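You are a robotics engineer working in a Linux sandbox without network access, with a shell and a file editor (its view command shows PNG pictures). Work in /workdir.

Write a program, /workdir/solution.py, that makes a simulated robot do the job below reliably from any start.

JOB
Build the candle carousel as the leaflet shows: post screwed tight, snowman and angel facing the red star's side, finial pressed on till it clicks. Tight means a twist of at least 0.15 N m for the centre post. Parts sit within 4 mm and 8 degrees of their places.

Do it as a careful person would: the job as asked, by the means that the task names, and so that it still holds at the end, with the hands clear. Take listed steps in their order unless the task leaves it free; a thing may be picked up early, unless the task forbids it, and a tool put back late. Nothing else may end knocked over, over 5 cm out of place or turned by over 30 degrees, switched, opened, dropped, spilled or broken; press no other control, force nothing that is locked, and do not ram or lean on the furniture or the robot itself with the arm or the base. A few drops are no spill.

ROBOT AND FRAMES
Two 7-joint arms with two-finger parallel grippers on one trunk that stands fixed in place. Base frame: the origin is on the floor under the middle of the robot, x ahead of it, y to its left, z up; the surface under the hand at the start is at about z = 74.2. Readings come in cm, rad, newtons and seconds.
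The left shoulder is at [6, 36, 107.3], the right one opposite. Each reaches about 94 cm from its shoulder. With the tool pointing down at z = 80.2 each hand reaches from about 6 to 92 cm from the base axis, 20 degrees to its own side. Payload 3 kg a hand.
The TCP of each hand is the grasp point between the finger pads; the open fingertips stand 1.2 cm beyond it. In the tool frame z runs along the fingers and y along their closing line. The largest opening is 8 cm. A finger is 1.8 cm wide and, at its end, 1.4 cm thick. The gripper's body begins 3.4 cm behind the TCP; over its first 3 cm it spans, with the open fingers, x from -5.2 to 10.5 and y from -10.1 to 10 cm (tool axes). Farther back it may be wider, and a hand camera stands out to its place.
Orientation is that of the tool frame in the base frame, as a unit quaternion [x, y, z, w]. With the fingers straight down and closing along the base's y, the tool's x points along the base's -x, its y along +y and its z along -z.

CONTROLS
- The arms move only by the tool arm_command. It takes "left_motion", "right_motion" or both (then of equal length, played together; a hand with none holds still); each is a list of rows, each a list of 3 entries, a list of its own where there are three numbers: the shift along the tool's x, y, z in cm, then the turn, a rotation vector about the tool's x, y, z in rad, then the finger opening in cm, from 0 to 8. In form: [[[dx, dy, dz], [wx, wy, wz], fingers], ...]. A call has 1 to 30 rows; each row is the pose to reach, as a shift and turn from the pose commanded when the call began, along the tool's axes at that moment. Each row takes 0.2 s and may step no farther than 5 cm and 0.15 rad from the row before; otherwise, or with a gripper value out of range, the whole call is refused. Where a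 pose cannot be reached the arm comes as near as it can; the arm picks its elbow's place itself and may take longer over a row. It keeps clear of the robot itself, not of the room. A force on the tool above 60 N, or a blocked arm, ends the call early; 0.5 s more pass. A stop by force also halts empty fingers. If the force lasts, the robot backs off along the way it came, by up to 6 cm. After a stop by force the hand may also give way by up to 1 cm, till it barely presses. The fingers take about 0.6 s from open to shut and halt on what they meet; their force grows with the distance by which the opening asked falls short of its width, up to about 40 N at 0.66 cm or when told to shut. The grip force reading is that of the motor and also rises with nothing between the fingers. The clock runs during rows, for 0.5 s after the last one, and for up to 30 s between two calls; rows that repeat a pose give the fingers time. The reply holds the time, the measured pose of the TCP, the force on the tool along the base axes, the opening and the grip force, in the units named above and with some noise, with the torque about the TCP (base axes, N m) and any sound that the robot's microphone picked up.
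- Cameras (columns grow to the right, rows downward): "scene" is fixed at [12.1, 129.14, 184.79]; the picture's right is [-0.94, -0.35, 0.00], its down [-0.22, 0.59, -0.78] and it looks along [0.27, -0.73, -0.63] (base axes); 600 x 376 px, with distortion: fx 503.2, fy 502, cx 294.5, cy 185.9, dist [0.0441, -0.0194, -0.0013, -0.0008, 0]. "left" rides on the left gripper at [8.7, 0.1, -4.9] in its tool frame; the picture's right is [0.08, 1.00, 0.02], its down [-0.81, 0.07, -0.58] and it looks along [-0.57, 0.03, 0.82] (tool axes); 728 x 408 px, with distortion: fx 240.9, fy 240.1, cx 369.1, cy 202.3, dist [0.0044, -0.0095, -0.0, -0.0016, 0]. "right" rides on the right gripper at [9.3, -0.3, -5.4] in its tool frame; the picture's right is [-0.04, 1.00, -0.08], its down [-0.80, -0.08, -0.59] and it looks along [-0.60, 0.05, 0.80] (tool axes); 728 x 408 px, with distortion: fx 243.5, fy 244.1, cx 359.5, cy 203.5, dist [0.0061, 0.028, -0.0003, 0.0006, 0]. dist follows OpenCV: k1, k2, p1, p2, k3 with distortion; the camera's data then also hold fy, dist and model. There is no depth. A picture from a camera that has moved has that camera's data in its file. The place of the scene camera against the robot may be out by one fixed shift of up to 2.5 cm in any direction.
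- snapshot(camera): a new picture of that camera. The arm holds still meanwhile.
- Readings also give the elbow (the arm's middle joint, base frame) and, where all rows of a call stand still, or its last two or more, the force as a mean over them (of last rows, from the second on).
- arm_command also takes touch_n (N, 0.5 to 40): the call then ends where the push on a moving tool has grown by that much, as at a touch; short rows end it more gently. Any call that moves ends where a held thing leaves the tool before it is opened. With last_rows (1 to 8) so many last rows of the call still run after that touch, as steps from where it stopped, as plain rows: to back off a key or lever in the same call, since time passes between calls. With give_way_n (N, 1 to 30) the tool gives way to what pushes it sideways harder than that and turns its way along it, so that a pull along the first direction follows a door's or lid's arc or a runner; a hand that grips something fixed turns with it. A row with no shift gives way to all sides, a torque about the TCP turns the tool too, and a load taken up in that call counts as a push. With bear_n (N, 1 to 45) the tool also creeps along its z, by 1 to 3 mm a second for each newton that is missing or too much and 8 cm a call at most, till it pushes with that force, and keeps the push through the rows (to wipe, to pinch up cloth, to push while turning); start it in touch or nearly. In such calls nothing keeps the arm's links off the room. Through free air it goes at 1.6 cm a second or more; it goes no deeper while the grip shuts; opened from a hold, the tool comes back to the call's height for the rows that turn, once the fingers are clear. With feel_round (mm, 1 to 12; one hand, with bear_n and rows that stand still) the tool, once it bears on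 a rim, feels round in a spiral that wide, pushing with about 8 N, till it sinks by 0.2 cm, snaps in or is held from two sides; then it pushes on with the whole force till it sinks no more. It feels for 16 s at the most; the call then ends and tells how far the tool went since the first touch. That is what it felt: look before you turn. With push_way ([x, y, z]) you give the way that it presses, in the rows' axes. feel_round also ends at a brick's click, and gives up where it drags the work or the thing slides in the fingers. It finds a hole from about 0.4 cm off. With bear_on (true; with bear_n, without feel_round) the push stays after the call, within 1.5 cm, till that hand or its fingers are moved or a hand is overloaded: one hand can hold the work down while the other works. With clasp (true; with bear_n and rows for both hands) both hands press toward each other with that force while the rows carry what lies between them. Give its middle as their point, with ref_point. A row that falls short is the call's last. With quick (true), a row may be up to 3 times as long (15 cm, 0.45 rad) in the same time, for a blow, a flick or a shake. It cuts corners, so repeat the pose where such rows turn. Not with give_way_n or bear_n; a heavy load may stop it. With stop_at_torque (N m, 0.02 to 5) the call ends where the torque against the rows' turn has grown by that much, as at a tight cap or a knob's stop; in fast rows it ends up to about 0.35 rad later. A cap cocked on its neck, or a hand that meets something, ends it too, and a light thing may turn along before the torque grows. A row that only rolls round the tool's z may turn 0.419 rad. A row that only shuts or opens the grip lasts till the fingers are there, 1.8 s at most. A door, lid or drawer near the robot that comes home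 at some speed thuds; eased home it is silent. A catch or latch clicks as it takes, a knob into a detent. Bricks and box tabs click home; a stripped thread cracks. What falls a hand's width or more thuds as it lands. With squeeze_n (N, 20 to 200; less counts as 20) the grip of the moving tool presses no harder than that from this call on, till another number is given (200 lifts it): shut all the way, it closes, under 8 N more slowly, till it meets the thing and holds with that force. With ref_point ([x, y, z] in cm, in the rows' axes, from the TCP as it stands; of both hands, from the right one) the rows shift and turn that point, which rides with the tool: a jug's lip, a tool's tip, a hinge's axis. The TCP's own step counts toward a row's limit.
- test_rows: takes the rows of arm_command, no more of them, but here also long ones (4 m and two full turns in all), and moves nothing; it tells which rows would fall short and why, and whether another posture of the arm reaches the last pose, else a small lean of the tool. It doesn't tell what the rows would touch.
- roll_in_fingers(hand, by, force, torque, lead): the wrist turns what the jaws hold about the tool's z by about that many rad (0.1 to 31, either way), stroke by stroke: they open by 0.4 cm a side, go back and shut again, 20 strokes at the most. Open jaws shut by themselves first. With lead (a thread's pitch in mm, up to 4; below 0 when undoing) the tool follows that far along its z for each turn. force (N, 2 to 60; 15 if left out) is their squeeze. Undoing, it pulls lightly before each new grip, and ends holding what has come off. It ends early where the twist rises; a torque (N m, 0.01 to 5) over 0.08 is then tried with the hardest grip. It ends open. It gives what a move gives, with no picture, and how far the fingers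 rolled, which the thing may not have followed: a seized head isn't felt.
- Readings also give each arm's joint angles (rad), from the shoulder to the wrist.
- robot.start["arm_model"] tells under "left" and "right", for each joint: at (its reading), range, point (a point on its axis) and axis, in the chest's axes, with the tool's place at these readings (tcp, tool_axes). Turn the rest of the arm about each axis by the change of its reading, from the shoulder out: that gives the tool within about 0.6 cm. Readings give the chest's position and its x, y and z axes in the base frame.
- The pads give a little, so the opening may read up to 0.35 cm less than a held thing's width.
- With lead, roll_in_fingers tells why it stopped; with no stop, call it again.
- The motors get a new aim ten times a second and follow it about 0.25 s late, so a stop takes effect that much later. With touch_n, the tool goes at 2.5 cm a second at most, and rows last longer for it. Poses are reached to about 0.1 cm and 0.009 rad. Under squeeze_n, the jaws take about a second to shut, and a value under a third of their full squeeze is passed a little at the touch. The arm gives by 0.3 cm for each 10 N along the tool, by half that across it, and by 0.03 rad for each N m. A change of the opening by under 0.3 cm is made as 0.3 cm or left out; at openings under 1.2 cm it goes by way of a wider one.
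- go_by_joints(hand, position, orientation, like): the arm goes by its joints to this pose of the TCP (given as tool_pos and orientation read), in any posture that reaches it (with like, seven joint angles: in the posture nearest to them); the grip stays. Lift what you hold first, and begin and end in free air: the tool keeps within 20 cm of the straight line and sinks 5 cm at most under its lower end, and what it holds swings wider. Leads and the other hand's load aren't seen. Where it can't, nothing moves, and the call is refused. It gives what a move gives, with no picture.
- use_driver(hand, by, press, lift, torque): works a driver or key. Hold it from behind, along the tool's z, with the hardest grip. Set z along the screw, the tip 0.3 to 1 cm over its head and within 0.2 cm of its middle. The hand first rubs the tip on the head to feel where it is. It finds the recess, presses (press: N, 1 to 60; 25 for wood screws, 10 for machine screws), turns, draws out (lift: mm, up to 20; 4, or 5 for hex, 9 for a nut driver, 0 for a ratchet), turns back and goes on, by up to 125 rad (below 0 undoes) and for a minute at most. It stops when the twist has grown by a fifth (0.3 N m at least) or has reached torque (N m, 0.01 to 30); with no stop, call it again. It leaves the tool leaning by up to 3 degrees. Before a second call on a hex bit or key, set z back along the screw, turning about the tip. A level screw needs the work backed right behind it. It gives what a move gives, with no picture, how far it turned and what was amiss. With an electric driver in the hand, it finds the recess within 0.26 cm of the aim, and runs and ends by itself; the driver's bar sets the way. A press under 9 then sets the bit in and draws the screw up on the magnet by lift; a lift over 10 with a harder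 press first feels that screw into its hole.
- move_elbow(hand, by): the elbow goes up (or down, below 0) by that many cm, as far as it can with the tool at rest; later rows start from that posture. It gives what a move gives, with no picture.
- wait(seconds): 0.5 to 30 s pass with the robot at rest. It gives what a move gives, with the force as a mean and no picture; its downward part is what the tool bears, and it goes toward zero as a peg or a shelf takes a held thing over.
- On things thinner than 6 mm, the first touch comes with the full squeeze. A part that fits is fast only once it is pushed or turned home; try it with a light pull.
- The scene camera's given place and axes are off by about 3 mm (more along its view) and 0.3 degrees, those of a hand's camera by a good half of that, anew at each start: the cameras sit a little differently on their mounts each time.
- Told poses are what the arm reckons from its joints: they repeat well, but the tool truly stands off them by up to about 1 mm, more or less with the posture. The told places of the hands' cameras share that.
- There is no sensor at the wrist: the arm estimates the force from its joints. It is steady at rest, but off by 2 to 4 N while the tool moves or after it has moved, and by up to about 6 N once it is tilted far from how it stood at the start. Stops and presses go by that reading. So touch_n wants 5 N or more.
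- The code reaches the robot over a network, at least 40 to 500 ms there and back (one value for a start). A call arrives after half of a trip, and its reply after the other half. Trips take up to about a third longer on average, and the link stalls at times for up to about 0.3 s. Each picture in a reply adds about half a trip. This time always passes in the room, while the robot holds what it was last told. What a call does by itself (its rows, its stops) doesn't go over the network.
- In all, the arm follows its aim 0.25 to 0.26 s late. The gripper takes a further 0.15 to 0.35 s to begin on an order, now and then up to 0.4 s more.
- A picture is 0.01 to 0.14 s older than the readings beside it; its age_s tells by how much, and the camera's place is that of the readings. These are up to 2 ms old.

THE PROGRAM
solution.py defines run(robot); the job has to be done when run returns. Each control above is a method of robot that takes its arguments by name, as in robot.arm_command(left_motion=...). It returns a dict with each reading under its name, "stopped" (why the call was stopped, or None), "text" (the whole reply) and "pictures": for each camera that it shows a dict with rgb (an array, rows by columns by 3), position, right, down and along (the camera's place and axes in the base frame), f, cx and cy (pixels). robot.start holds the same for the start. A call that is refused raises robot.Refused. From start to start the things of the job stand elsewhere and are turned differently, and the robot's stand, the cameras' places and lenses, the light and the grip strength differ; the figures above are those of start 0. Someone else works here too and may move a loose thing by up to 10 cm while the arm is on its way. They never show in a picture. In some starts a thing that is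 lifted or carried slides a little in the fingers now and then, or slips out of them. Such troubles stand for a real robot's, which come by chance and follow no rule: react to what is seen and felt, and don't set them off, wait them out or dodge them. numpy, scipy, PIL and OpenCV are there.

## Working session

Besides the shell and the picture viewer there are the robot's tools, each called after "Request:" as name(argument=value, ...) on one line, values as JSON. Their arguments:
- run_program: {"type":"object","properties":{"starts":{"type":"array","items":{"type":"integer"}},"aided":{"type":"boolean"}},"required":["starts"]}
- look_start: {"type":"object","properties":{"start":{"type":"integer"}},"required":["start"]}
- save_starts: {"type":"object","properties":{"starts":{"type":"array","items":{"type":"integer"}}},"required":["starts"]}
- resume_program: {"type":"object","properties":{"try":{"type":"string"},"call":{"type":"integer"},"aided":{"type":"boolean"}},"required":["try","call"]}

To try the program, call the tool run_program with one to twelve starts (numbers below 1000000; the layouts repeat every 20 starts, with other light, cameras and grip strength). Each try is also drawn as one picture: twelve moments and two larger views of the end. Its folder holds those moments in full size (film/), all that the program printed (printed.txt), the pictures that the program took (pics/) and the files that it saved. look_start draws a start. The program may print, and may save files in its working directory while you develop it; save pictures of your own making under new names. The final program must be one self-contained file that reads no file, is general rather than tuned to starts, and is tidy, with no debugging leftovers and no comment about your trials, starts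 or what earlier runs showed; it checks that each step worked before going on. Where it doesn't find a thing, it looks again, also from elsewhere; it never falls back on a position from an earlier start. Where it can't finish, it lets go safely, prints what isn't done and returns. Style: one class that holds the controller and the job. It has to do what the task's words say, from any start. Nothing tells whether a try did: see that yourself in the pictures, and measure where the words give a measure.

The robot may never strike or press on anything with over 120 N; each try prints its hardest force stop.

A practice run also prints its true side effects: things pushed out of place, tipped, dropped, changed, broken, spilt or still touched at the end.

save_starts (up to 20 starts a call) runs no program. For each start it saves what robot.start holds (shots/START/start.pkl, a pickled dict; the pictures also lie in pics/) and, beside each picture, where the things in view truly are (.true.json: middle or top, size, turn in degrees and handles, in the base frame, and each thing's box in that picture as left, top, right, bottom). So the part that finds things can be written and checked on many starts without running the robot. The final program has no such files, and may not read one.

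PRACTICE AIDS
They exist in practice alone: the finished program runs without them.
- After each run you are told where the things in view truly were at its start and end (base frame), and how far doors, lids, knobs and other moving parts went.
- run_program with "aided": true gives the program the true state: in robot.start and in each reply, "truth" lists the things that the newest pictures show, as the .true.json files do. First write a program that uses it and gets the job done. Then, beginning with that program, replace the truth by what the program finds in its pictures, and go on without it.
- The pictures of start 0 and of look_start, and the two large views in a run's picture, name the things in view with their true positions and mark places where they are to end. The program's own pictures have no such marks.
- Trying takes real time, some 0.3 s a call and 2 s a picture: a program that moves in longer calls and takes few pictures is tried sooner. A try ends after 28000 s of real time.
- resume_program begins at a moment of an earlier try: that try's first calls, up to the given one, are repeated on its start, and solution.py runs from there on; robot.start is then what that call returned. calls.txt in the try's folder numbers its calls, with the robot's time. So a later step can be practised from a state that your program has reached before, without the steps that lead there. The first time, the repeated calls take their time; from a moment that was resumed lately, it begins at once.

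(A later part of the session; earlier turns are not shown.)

```bash
cd /workdir && wc -l src/*.py && cat src/00_head.py src/10_shapes.py src/15_arm.py
```

```text
   12 src/00_head.py
  223 src/10_shapes.py
  138 src/15_arm.py
  502 src/20_vision.py
  783 src/30_builder.py
 1658 total
"""Builds the candle carousel. Lengths are in cm; the parts' drawings are for a base 20 cm across."""
import itertools
from types import SimpleNamespace

import cv2
import numpy as np
from scipy import ndimage
from scipy.spatial.transform import Rotation

UP = np.array([0.0, 0.0, 1.0])
DOWN = np.diag([-1.0, 1.0, -1.0])
SIDE = {"left": 1, "right": -1}

# Turned bodies, foot first, piece by piece: colour and (height, radius) points.
PROFILES = {
    "base": [("wood", [(0, 10), (0.65, 10)]), ("red", [(0.65, 10.02), (1.65, 10.02)]),
             ("wood", [(1.65, 10), (2.1, 10), (2.3, 9.8)]), ("brass", [(2.3, 1.3), (2.75, 1.3)]),
             ("brass", [(2.75, 0.38), (3.9, 0.38)])],
    "post": [("wood", [(0, 0.9), (9.4, 0.9)]), ("red", [(9.4, 0.9), (9.9, 1.3), (13.1, 1.3), (13.6, 0.9)]),
             ("brass", [(13.6, 0.9), (14.9, 0.9)]), ("brass", [(14.9, 0.25), (19, 0.25)])],
    "tree": [("green", [(0, 1.35), (1.1, 1.35)]), ("green", [(1.1, 1.6), (2.4, 1.6), (3.4, 1.0)]),
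             ("green", [(3.45, 1.27), (4.3, 1.27), (5.3, 0.6)]), ("green", [(5.35, 0.85), (7, 0.05)])],
    "angel": [("blue", [(0, 1.3), (1.5, 1.3), (2.7, 1.25), (3.8, 1.0), (4.5, 0.65)]),
              ("wood", [(4.5, 0.6), (5.0, 0.9), (5.6, 0.9), (5.9, 0.7)]), ("brass", [(5.9, 0.75), (6.2, 0.75)])],
    "snowman": [("white", [(0, 1.3), (1, 1.3), (1.8, 1.55), (2.7, 1.55), (3.5, 0.9)]),
                ("red", [(3.5, 0.9), (3.85, 0.9)]), ("white", [(3.85, 0.8), (4.2, 1.05), (5.1, 1.05), (5.4, 0.8)]),
                ("black", [(5.4, 1.13), (5.6, 1.13)]), ("black", [(5.6, 0.73), (6.6, 0.73)])],
    "candle": [("red", [(0, 0.7), (6.4, 0.7), (7, 0.25)])],
    "fan": [("wood", [(0, 1.6), (0.9, 1.6)]), ("red", [(0.9, 1.05), (2.8, 1.05)])],
    "finial": [("brass", [(0, 0.8), (1.3, 0.8)]), ("brass", [(1.3, 0.85), (1.6, 1.03), (1.9, 1.03), (3.4, 0.05)])],
}
DECK = 2.3
PEGS = {"tree": (0, 5.2), "angel": (4.85, -1.05), "snowman": (-4.85, -1.05)}
PEG_TOP, STUD_TOP, CUP_TOP, BOSS_TOP = 3.5, 3.9, 3.8, 2.75
CUPS = [(5.75, 5.75), (-5.75, 5.75), (-5.75, -5.75), (5.75, -5.75)]
STAR = (0, -7.0)
WING = [(0, 4.3), (1.85, 5.1), (1.28, 3.0), (0.6, 3.0)]
WING_Y, WING_HALF = 1.06, 0.11
FACE = [(0, -1.15, 4.6), (0, -1.25, 4.6), (0, -1.35, 4.6), (0, -1.58, 2.05), (0, -1.57, 2.75), (0.35, -1.02, 4.9), (-0.35, -1.02, 4.9)]
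COLOURS = ["red", "green", "blue", "white", "black", "brass", "wood", "board"]
# First guesses for board, deck and table: log brightness against the table, log red over green, log yellow over blue.
PALETTE = np.array([(-0.5, 0.04, 0.09), (-0.1, 0.3, 0.62), (0, 0.26, 0.46)])
# The colour by which a part is first spotted, and its height on the part.
KEYS = {"post": ("red", 11.5), "tree": ("green", 2.8), "angel": ("blue", 2.0), "snowman": ("white", 2.2),
        "candle": ("red", 3.4), "fan": ("red", 1.9), "finial": ("brass", 1.4)}
# How much of its paint a good picture shows of a part whose colours are hard to tell from the room's.
FULL_PAINT = {"base": 0.35, "angel": 0.3, "snowman": 0.25, "finial": 0.4}
# The angles from upright at which each part can lie on a flat top.
LYING = {"post": [1.54], "tree": [1.72], "angel": [1.62], "snowman": [1.71], "candle": [1.57], "fan": [], "finial": [1.47, 2.18]}


def unit(v):
    return v / np.maximum(np.linalg.norm(v, axis=-1, keepdims=True), 1e-9)


def turn(vector):
    return Rotation.from_rotvec(vector).as_matrix()


def spun(angle):
    return turn(np.multiply.outer(angle, UP))


def wrapped(angle):
    return (angle + np.pi) % (2 * np.pi) - np.pi


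def heading(v):
    return np.arctan2(v[..., 1], v[..., 0])


def swing(a, b):
    """The shortest rotation that takes direction a to direction b."""
    normal = np.cross(a, b)
    return turn(unit(normal) * np.arctan2(np.linalg.norm(normal, axis=-1), np.sum(a * b, -1))[..., None])


def rays(count, shift=0.0):
    a = (np.arange(count) + shift) * 2 * np.pi / count
    return np.stack([np.cos(a), np.sin(a), 0 * a], 1)


def lathe(colour, profile, around=24, step=0.25):
    """Skin samples of a turned piece, as rows of place, normal and colour."""
    rows = []
    for (z0, r0), (z1, r1) in zip(profile, profile[1:]):
        length = np.hypot(z1 - z0, r1 - r0)
        count = max(1, round(length / step))
        for f in (np.arange(count) + 0.5) / count:
            out = rays(around, 0.618 * len(rows))
            place = out * (r0 + f * (r1 - r0)) + UP * (z0 + f * (z1 - z0))
            normal = (out * (z1 - z0) - UP * (r1 - r0)) / length
            rows.append(np.c_[place, normal, np.full(around, COLOURS.index(colour))])
    return np.vstack(rows)


def patch(colour, places, normal):
    return np.array([[*place, *normal, COLOURS.index(colour)] for place in places], float)


def ring(colour, z, r):
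    """Samples of a round edge, as rows of place, tangent and the colour that ends there."""
    out = rays(int(22 * r ** 0.7))
    return np.c_[out * r + UP * z, np.cross(UP, out), np.full(len(out), COLOURS.index(colour))]


def seam(colour, corners, step=0.2):
    rows = []
    for a, b in zip(np.array(corners, float), np.array(corners, float)[1:]):
        count = max(2, round(np.linalg.norm(b - a) / step))
        rows += [np.r_[a + (b - a) * k / count, unit(b - a), COLOURS.index(colour)] for k in range(1, count)]
    return np.array(rows)


def put(rows, place, rot=np.eye(3)):
    return np.c_[rows[:, :3] @ rot.T + place, rows[:, 3:6] @ rot.T, rows[:, 6:]]


def drawing(kind):
    """A part's model: the skin and edges of its turned body, and those of the marks that tell its facing."""
    pieces = PROFILES[kind]
    around, step = {"base": (48, 0.5), "post": (28, 0.4)}.get(kind, (28, 0.2))
    skin = [lathe(colour, points, around, step) for colour, points in pieces]
    ends = {p: colour for colour, points in sorted(pieces, key=lambda piece: -COLOURS.index(piece[0]))
            for p in (points[0], points[-1])}
    edges = [ring(colour, z, r) for (z, r), colour in ends.items() if r > 0.2]
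    marks, lines = [np.zeros((0, 7))], [np.zeros((0, 7))]
    if kind == "base":
        for name, peg in PEGS.items():
            marks.append(patch(PROFILES[name][0][0], np.r_[rays(8) * 0.9, rays(12) * 1.25] + (*peg, DECK), UP))
            lines.append(put(ring(PROFILES[name][0][0], DECK, 1.6), (*peg, 0)))
        for cup in CUPS:
            lines += [put(ring("brass", z, r), (*cup, 0)) for z, r in ((CUP_TOP, 1.17), (DECK, 1.17))]
            marks.append(put(lathe("brass", [(DECK, 1.17), (CUP_TOP, 1.17)], step=0.4), (*cup, 0)))
        star = rays(10, 2.5) * np.tile([1.6, 0.66], 5)[:, None]
        marks.append(patch("red", np.r_[star * 0.3, star * 0.6] + (*STAR, DECK), UP))
        lines.append(seam("red", np.r_[star, star[:1]] + (*STAR, DECK), 0.3))
    if kind == "angel":
        for sign, face in itertools.product((1, -1), (1, -1)):
            spots = [(0.3, 3.6), (0.4, 4.1), (0.8, 3.3), (0.8, 3.8), (0.9, 4.4), (1.1, 3.2), (1.25, 3.7), (1.4, 4.2), (1.6, 4.8)]
            marks.append(patch("brass", [(sign * x, WING_Y + WING_HALF * face, z) for x, z in spots], (0, face, 0)))
        lines += [seam("brass", [(sign * x, WING_Y, z) for x, z in WING]) for sign in (1, -1)]
    if kind == "snowman":
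        marks.append(put(lathe("red", [(1.05, 0.17), (1.55, 0.02)], 12, 0.08), UP * 4.6, turn([np.pi / 2, 0, 0])))
    z, r = np.array([p for _, points in pieces for p in points], float).T
    plain = COLOURS.index("brass" if kind == "base" else "wood")
    painted = [rows for rows in (marks[1:] if kind == "base" else skin) if rows[0, 6] != plain]
    paint = [rows[(np.arange(90 // len(painted)) * 0.618 % 1 * len(rows)).astype(int)] for rows in painted]
    return SimpleNamespace(paint=np.vstack(paint), skin=np.vstack(skin), edges=np.vstack(edges), marks=np.vstack(marks),
                           lines=np.vstack(lines), z=z + 1e-6 * np.arange(len(z)), r=r, height=z[-1])


MODELS = {kind: drawing(kind) for kind in PROFILES}


def thing_at(kind, foot, rot, scale, faced=False):
    """A part in the room; faced says that its turn about its own axis is known."""
    return SimpleNamespace(kind=kind, foot=np.array(foot, float), rot=rot, scale=scale, faced=faced or kind == "base")


def on(thing, points):
    return np.asarray(points, float) * thing.scale @ thing.rot.T + thing.foot


def balls_of(thing, step=0.7):
    """Balls (x, y, z, radius) that fill a part."""
    model = MODELS[thing.kind]
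    z = np.linspace(0.5, model.height - 0.4, round(model.height / step))
    rows = np.c_[np.outer(z, UP), np.interp(z, model.z, model.r)]
    if thing.kind == "base":
        rows = np.array([(*cup, CUP_TOP - 0.7, 1.35) for cup in CUPS] + [(0, 0, BOSS_TOP - 0.6, 1.4)]
                        + [(*peg, PEG_TOP - 0.3, 0.4) for peg in PEGS.values()] + [(0, 0, STUD_TOP - 0.3, 0.45)])
    if thing.kind == "fan":
        blades = np.vstack([rays(round(5 * r)) * r for r in (7.3, 6.0, 4.6, 3.0)]) + 0.6 * UP
        rows = np.r_[rows, np.c_[blades, np.full(len(blades), 0.95)]]
    if thing.kind == "angel":
        tips = np.array([(x * sign, WING_Y, z) for x, z in ((1.45, 4.6), (1.0, 3.5)) for sign in (1, -1)])
        rows = np.r_[rows, np.c_[tips, np.full(4, 0.65)] if thing.faced else [(0, 0, 4.5, 2.15)]]
    return np.c_[on(thing, rows[:, :3]), rows[:, 3] * thing.scale]


def bulk_of(thing):
    """Balls for all that a carried thing may touch with; the base's plate is otherwise part of the ground."""
    plate = np.r_[rays(36) * 8.9, rays(18) * 5.5, rays(6) * 2] + DECK / 2 * UP
    extra = np.c_[on(thing, plate), np.full(len(plate), 1.2 * thing.scale)]
    return np.r_[balls_of(thing), extra[:len(plate) * (thing.kind == "base")]]


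def all_balls(things):
    return np.vstack([np.zeros((0, 4))] + [balls_of(thing) for thing in things])


def screens(things):
    """Balls for what these things hide from a camera."""
    return all_balls([thing for thing in things if thing.kind != "base"])


def ball_gaps(points, balls):
    return (np.linalg.norm(points[..., None, :] - balls[:, :3], axis=-1) - balls[:, 3]).min(-1, initial=99)


def middle_of(thing):
    return on(thing, UP * MODELS[thing.kind].height / 2)


def stands(thing):
    return thing.rot[2, 2] > 0.95


def moved(thing, place, rot):
    return thing_at(thing.kind, rot @ thing.foot + place, rot @ thing.rot, thing.scale, thing.faced)


def levelled(thing):
    """The same pose of a round part, with its y axis level."""
    axis = thing.rot[:, 2]
    rot = spun(heading(axis)) @ turn([0, np.arccos(axis[2].clip(-1, 1)), 0])
    return SimpleNamespace(**{**vars(thing), "rot": rot})


def inclined(thing, tilt):
    """A round part turned about its middle till its axis is at this angle from upright."""
    rot = spun(heading(thing.rot[:, 2])) @ turn([0, tilt, 0])
    return thing_at(thing.kind, middle_of(thing) - rot[:, 2] * MODELS[thing.kind].height * thing.scale / 2, rot, thing.scale)


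def resting(kind, spot, rot, scale, faced):
    """A part in this attitude, with its lowest point level with the spot and its middle above it."""
    thing = thing_at(kind, (0, 0, 0), rot, scale, faced)
    lowest = on(thing, np.r_[MODELS[kind].skin, MODELS[kind].edges][:, :3])[:, 2].min()
    return moved(thing, spot - (*middle_of(thing)[:2], lowest), np.eye(3))


def apart(a, b):
    return np.linalg.norm(middle_of(a) - middle_of(b))


def hand_boxes(opening, lens):
    """The hand as boxes in the tool frame (low corner, high corner); the first six are the fingers."""
    w, (x, y, z) = opening / 2, lens
    finger = [((-0.9, w, -0.6), (0.9, w + 1.45, 1.2)), ((-1.0, w + 0.25, -1.8), (1.0, w + 2.1, -0.6)),
              ((-1.05, w + 0.6, -3.4), (1.05, w + 2.7, -1.8))]
    mirrored = [((a[0], -b[1], a[2]), (b[0], -a[1], b[2])) for a, b in finger]
    body = [((-2.3, -10.3, -7), (2.3, 10.3, -3.4)), ((-3.2, -10.3, -11), (3.2, 10.3, -7)),
            ((-5.3, -1.9, -8.3), (0, 1.9, -4.2)), ((x - 1.7, y - 1.9, z - 3.3), (x + 2.5, y + 1.9, z + 0.8)),
            ((2, -1.3, -10.4), (x, 1.3, -6)), ((-4.6, -9.6, -16), (4.6, 9.6, -10.7))]
    return np.array(finger + mirrored + body)


def box_points(boxes, counts=(2, 2, 2)):
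    shares = np.array(list(itertools.product(*(np.linspace(0, 1, count) for count in counts))))
    return boxes[:, :1] + (boxes[:, 1:] - boxes[:, :1]) * shares


def box_gaps(points, boxes):
    """The distance from each point to the nearest box, below zero inside."""
    best = np.full(points.shape[:-1], np.inf, np.float32)
    xyz = np.ascontiguousarray(np.moveaxis(points, -1, 0), np.float32)
    for low, high in boxes.astype(np.float32):
        x, y, z = (np.abs(xyz[k] - (low[k] + high[k]) / 2) - (high[k] - low[k]) / 2 for k in range(3))
        outside = np.sqrt(np.maximum(x, 0) ** 2 + np.maximum(y, 0) ** 2 + np.maximum(z, 0) ** 2)
        best = np.minimum(best, outside + np.minimum(np.maximum(np.maximum(x, y), z), 0))
    return best


def new_arm(start, hand):
    model, chest, origin = start["arm_model"][hand], np.array(start["chest axes"]), np.array(start["chest position"])
    return SimpleNamespace(side=SIDE[hand], at=np.array(model["at"]), limits=np.array(model["range"]).T,
                           points=model["point"] @ chest + origin, axes=unit(model["axis"] @ chest),
                           tcp=model["tcp"] @ chest + origin, rot=(model["tool_axes"] @ chest).T)


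def forward(arm, angles):
    """For rows of joint angles: the tool's places and rotations, and the joints' places and axes."""
    rot, shift = np.tile(np.eye(3), (len(angles), 1, 1)), np.zeros((len(angles), 3))
    points, axes = [], []
    for point, axis, change in zip(arm.points, arm.axes, (angles - arm.at).T):
        points.append(rot @ point + shift)
        axes.append(rot @ axis)
        rot = rot @ turn(np.outer(change, axis))
        shift = points[-1] - rot @ point
    return rot @ arm.tcp + shift, rot @ arm.rot, np.stack(points, 1), np.stack(axes, 1)


def postures(arm, places, rots, near=None):
    """Elbow-up joint angles for these tool poses, and their room to the joint limits (below zero: out of reach)."""
    azimuth = heading(places - 20.7 * rots[:, :, 2] - arm.points[0])
    twist = np.arctan2(-rots[:, 1, 0] - rots[:, 0, 1], rots[:, 1, 1] - rots[:, 0, 0])
    angles = np.tile([0, 0.2, 0, 2.0, 0, 0.9, 0], (len(places), 1))
    angles[:, 0] = -arm.side * azimuth
    angles[:, 6] = wrapped(arm.side * (twist - azimuth) + np.pi / 4) - np.pi / 4
    angles, (low, high) = angles if near is None else near, arm.limits
    for remaining in range(40, 0, -1):
        place, rot, points, axes = forward(arm, angles)
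        slope = np.concatenate([np.cross(axes, place[:, None] - points) / 30, axes], 2)
        error = np.c_[(places - place) / 30, Rotation.from_matrix(rots @ rot.transpose(0, 2, 1)).as_rotvec()]
        wish = 0.8 * ((low + 0.5 - angles).clip(0) - (angles - high + 0.5).clip(0)) - angles * [0, 0, 0.25, 0, 0.03, 0, 0]
        wish *= remaining > 6
        rest = error - np.einsum("nj,njk->nk", wish, slope)
        step = wish + (slope @ np.linalg.solve(slope.transpose(0, 2, 1) @ slope + 1e-3 * np.eye(6), rest[..., None]))[..., 0]
        angles = angles + step / np.maximum(1, np.abs(step).max(1, keepdims=True) / 0.3)
        angles[:, 3] = angles[:, 3].clip(0.6)
    room = np.minimum(angles - low, high - angles).min(1)
    return angles, np.where(np.linalg.norm(error, axis=1) < 0.003, room, -1)


def link_balls(arm, angles):
    """Balls (x, y, z, radius) round the wrist, forearm and elbow, for rows of joint angles."""
    place, rot, points, axes = forward(arm, angles)
    wrist, elbow, back = points[:, 5], points[:, 3], -rot[:, :, 2]
    forearm, sideways = axes[:, 4] * arm.side, axes[:, 5]
    balls = [(place + 19 * back, 5.2), (place + 24 * back, 5.2), ((wrist + points[:, 6]) / 2, 6), (wrist, 6.3)]
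    balls += [(wrist + along * forearm + aside * sideways, 6) for along in (0, 7, 14) for aside in (-6, 6)]
    balls += [(wrist + 21 * forearm, 7.5), (wrist + 29 * forearm, 7.5), (elbow, 11)]
    return np.stack([np.c_[centre, np.full(len(angles), radius)] for centre, radius in balls], 1)


def hand_gaps(places, rots, openings, lens, balls, ground):
    """For rows of tool poses: how far the fingers, and the rest of the hand, keep from the balls and the ground."""
    boxes, half = hand_boxes(0, lens), np.broadcast_to(openings, len(places))[:, None] / 2
    near = (balls[:, :3] > places.min(0) - 24).all(1) & (balls[:, :3] < places.max(0) + 24).all(1)
    local, radii = (balls[near, :3] - places[:, None]) @ rots, balls[near, 3]
    body = (box_gaps(local, boxes[6:]) - radii).min(1, initial=9)
    local[..., 1] = np.abs(local[..., 1]) - half
    fingers = (box_gaps(local, boxes[:3]) - radii).min(1, initial=9)

    def height(points):
        points = points @ rots.transpose(0, 2, 1) + places[:, None]
        return (points[..., 2] - ground(points)).min(1)

    tips = box_points(boxes[:6], (3, 3, 2)).reshape(-1, 3)
    tips = tips + half[..., None] * np.sign(tips[:, 1:2] + np.repeat([1e-6, -1e-6], len(tips) // 2)[:, None]) * (0, 1, 0)
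    return np.minimum(fingers, height(tips)), np.minimum(body, height(box_points(boxes[6:], (2, 6, 2)).reshape(-1, 3)))


def link_gaps(arm, angles, balls, ground):
    """For rows of joint angles: how far the arm keeps from the balls and the ground."""
    gaps = [np.minimum(ball_gaps(link[:, :3], balls), link[:, 2] - ground(link[:, :3])) - link[:, 3]
            for link in link_balls(arm, angles).transpose(1, 0, 2)]
    return np.min(gaps, 0)


# Where a part can be held, as (height, radius); the best place first.
GRIPS = {"base": [(3.6, 0.38)], "post": [(17.0, 0.25), (11.5, 1.3), (7.5, 0.9)], "tree": [(3.9, 1.27), (1.75, 1.6)],
         "angel": [(2.1, 1.28), (1.3, 1.3), (5.3, 0.9)], "snowman": [(2.25, 1.55), (6.2, 0.73), (4.5, 1.05)],
         "candle": [(4.2, 0.7), (5.4, 0.7), (2.8, 0.7)], "fan": [(2.3, 1.05)], "finial": [(1.75, 1.03)]}
# Where on the pads that place may lie, in the tool frame.
PAD_SPOTS = np.array([(0, 0, 0), (0, 0, 0.65), (0.45, 0, 0.5), (-0.45, 0, 0.5), (0.5, 0, 0.8), (-0.5, 0, 0.8)])
LEANS = np.radians([0] + [sign * lean for lean in (15, 25, 35, 42, 50, 60, 70, 80, 90, 105, 125) for sign in (1, -1)])
SPINS = spun(np.radians(np.arange(0, 360, 15)))


def holds_of(kind, scale, lens):
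    """All ways to hold a part, as tool poses in its frame, by place, by lean from its axis and by spin about it."""
    model, part = MODELS[kind], thing_at(kind, (0, 0, 0), np.eye(3), scale, True)
    points = np.r_[model.skin[::3], model.edges, model.marks, model.lines][:, :3] * scale
    if kind == "fan":
        points = np.r_[points, [ball[:3] + ball[3] * UP for ball in balls_of(part) if ball[:2].any()]]
    rots = SPINS @ turn(np.outer(LEANS, (0, -1, 0)))[:, None] @ DOWN
    ways = list(itertools.product(enumerate(GRIPS[kind]), PAD_SPOTS))
    shape, spins = (len(ways), *rots.shape[:2]), slice(None if kind in ("angel", "snowman") else 1)
    holds = SimpleNamespace(rots=rots, places=np.zeros((*shape, 3)), width=np.zeros(shape), opening=np.zeros(shape),
                            merit=np.zeros(shape))
    for k, ((rank, (height, radius)), spot) in enumerate(ways):
        holds.places[k], holds.width[k] = height * scale * UP - rots @ spot, 2 * radius * scale
        local = (points - holds.places[k, :, spins, None]) @ rots[:, spins]
        boxes = hand_boxes(2 * radius * scale, lens)
        between = (np.abs(local[..., 0]) < 1.25) & (local[..., 2] < 1.3)
        holds.opening[k] = 2 * (np.abs(local[..., 1]) * between).max(-1).clip(radius * scale) + 1.2
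        fits = (box_gaps(local, boxes[:6] + [(-0.1, 0, 0), (0.1, 0, 0.1)]).min(-1) > -0.06) & (box_gaps(local, boxes[6:]).min(-1) > 0.3)
        merit = -0.3 * rank - 0.4 * np.linalg.norm(spot) ** 2 - (0.3 * np.abs(LEANS) + 3 * (-0.6 - LEANS).clip(0))[:, None]
        holds.merit[k] = np.where(fits, merit, -np.inf)
    return holds
```

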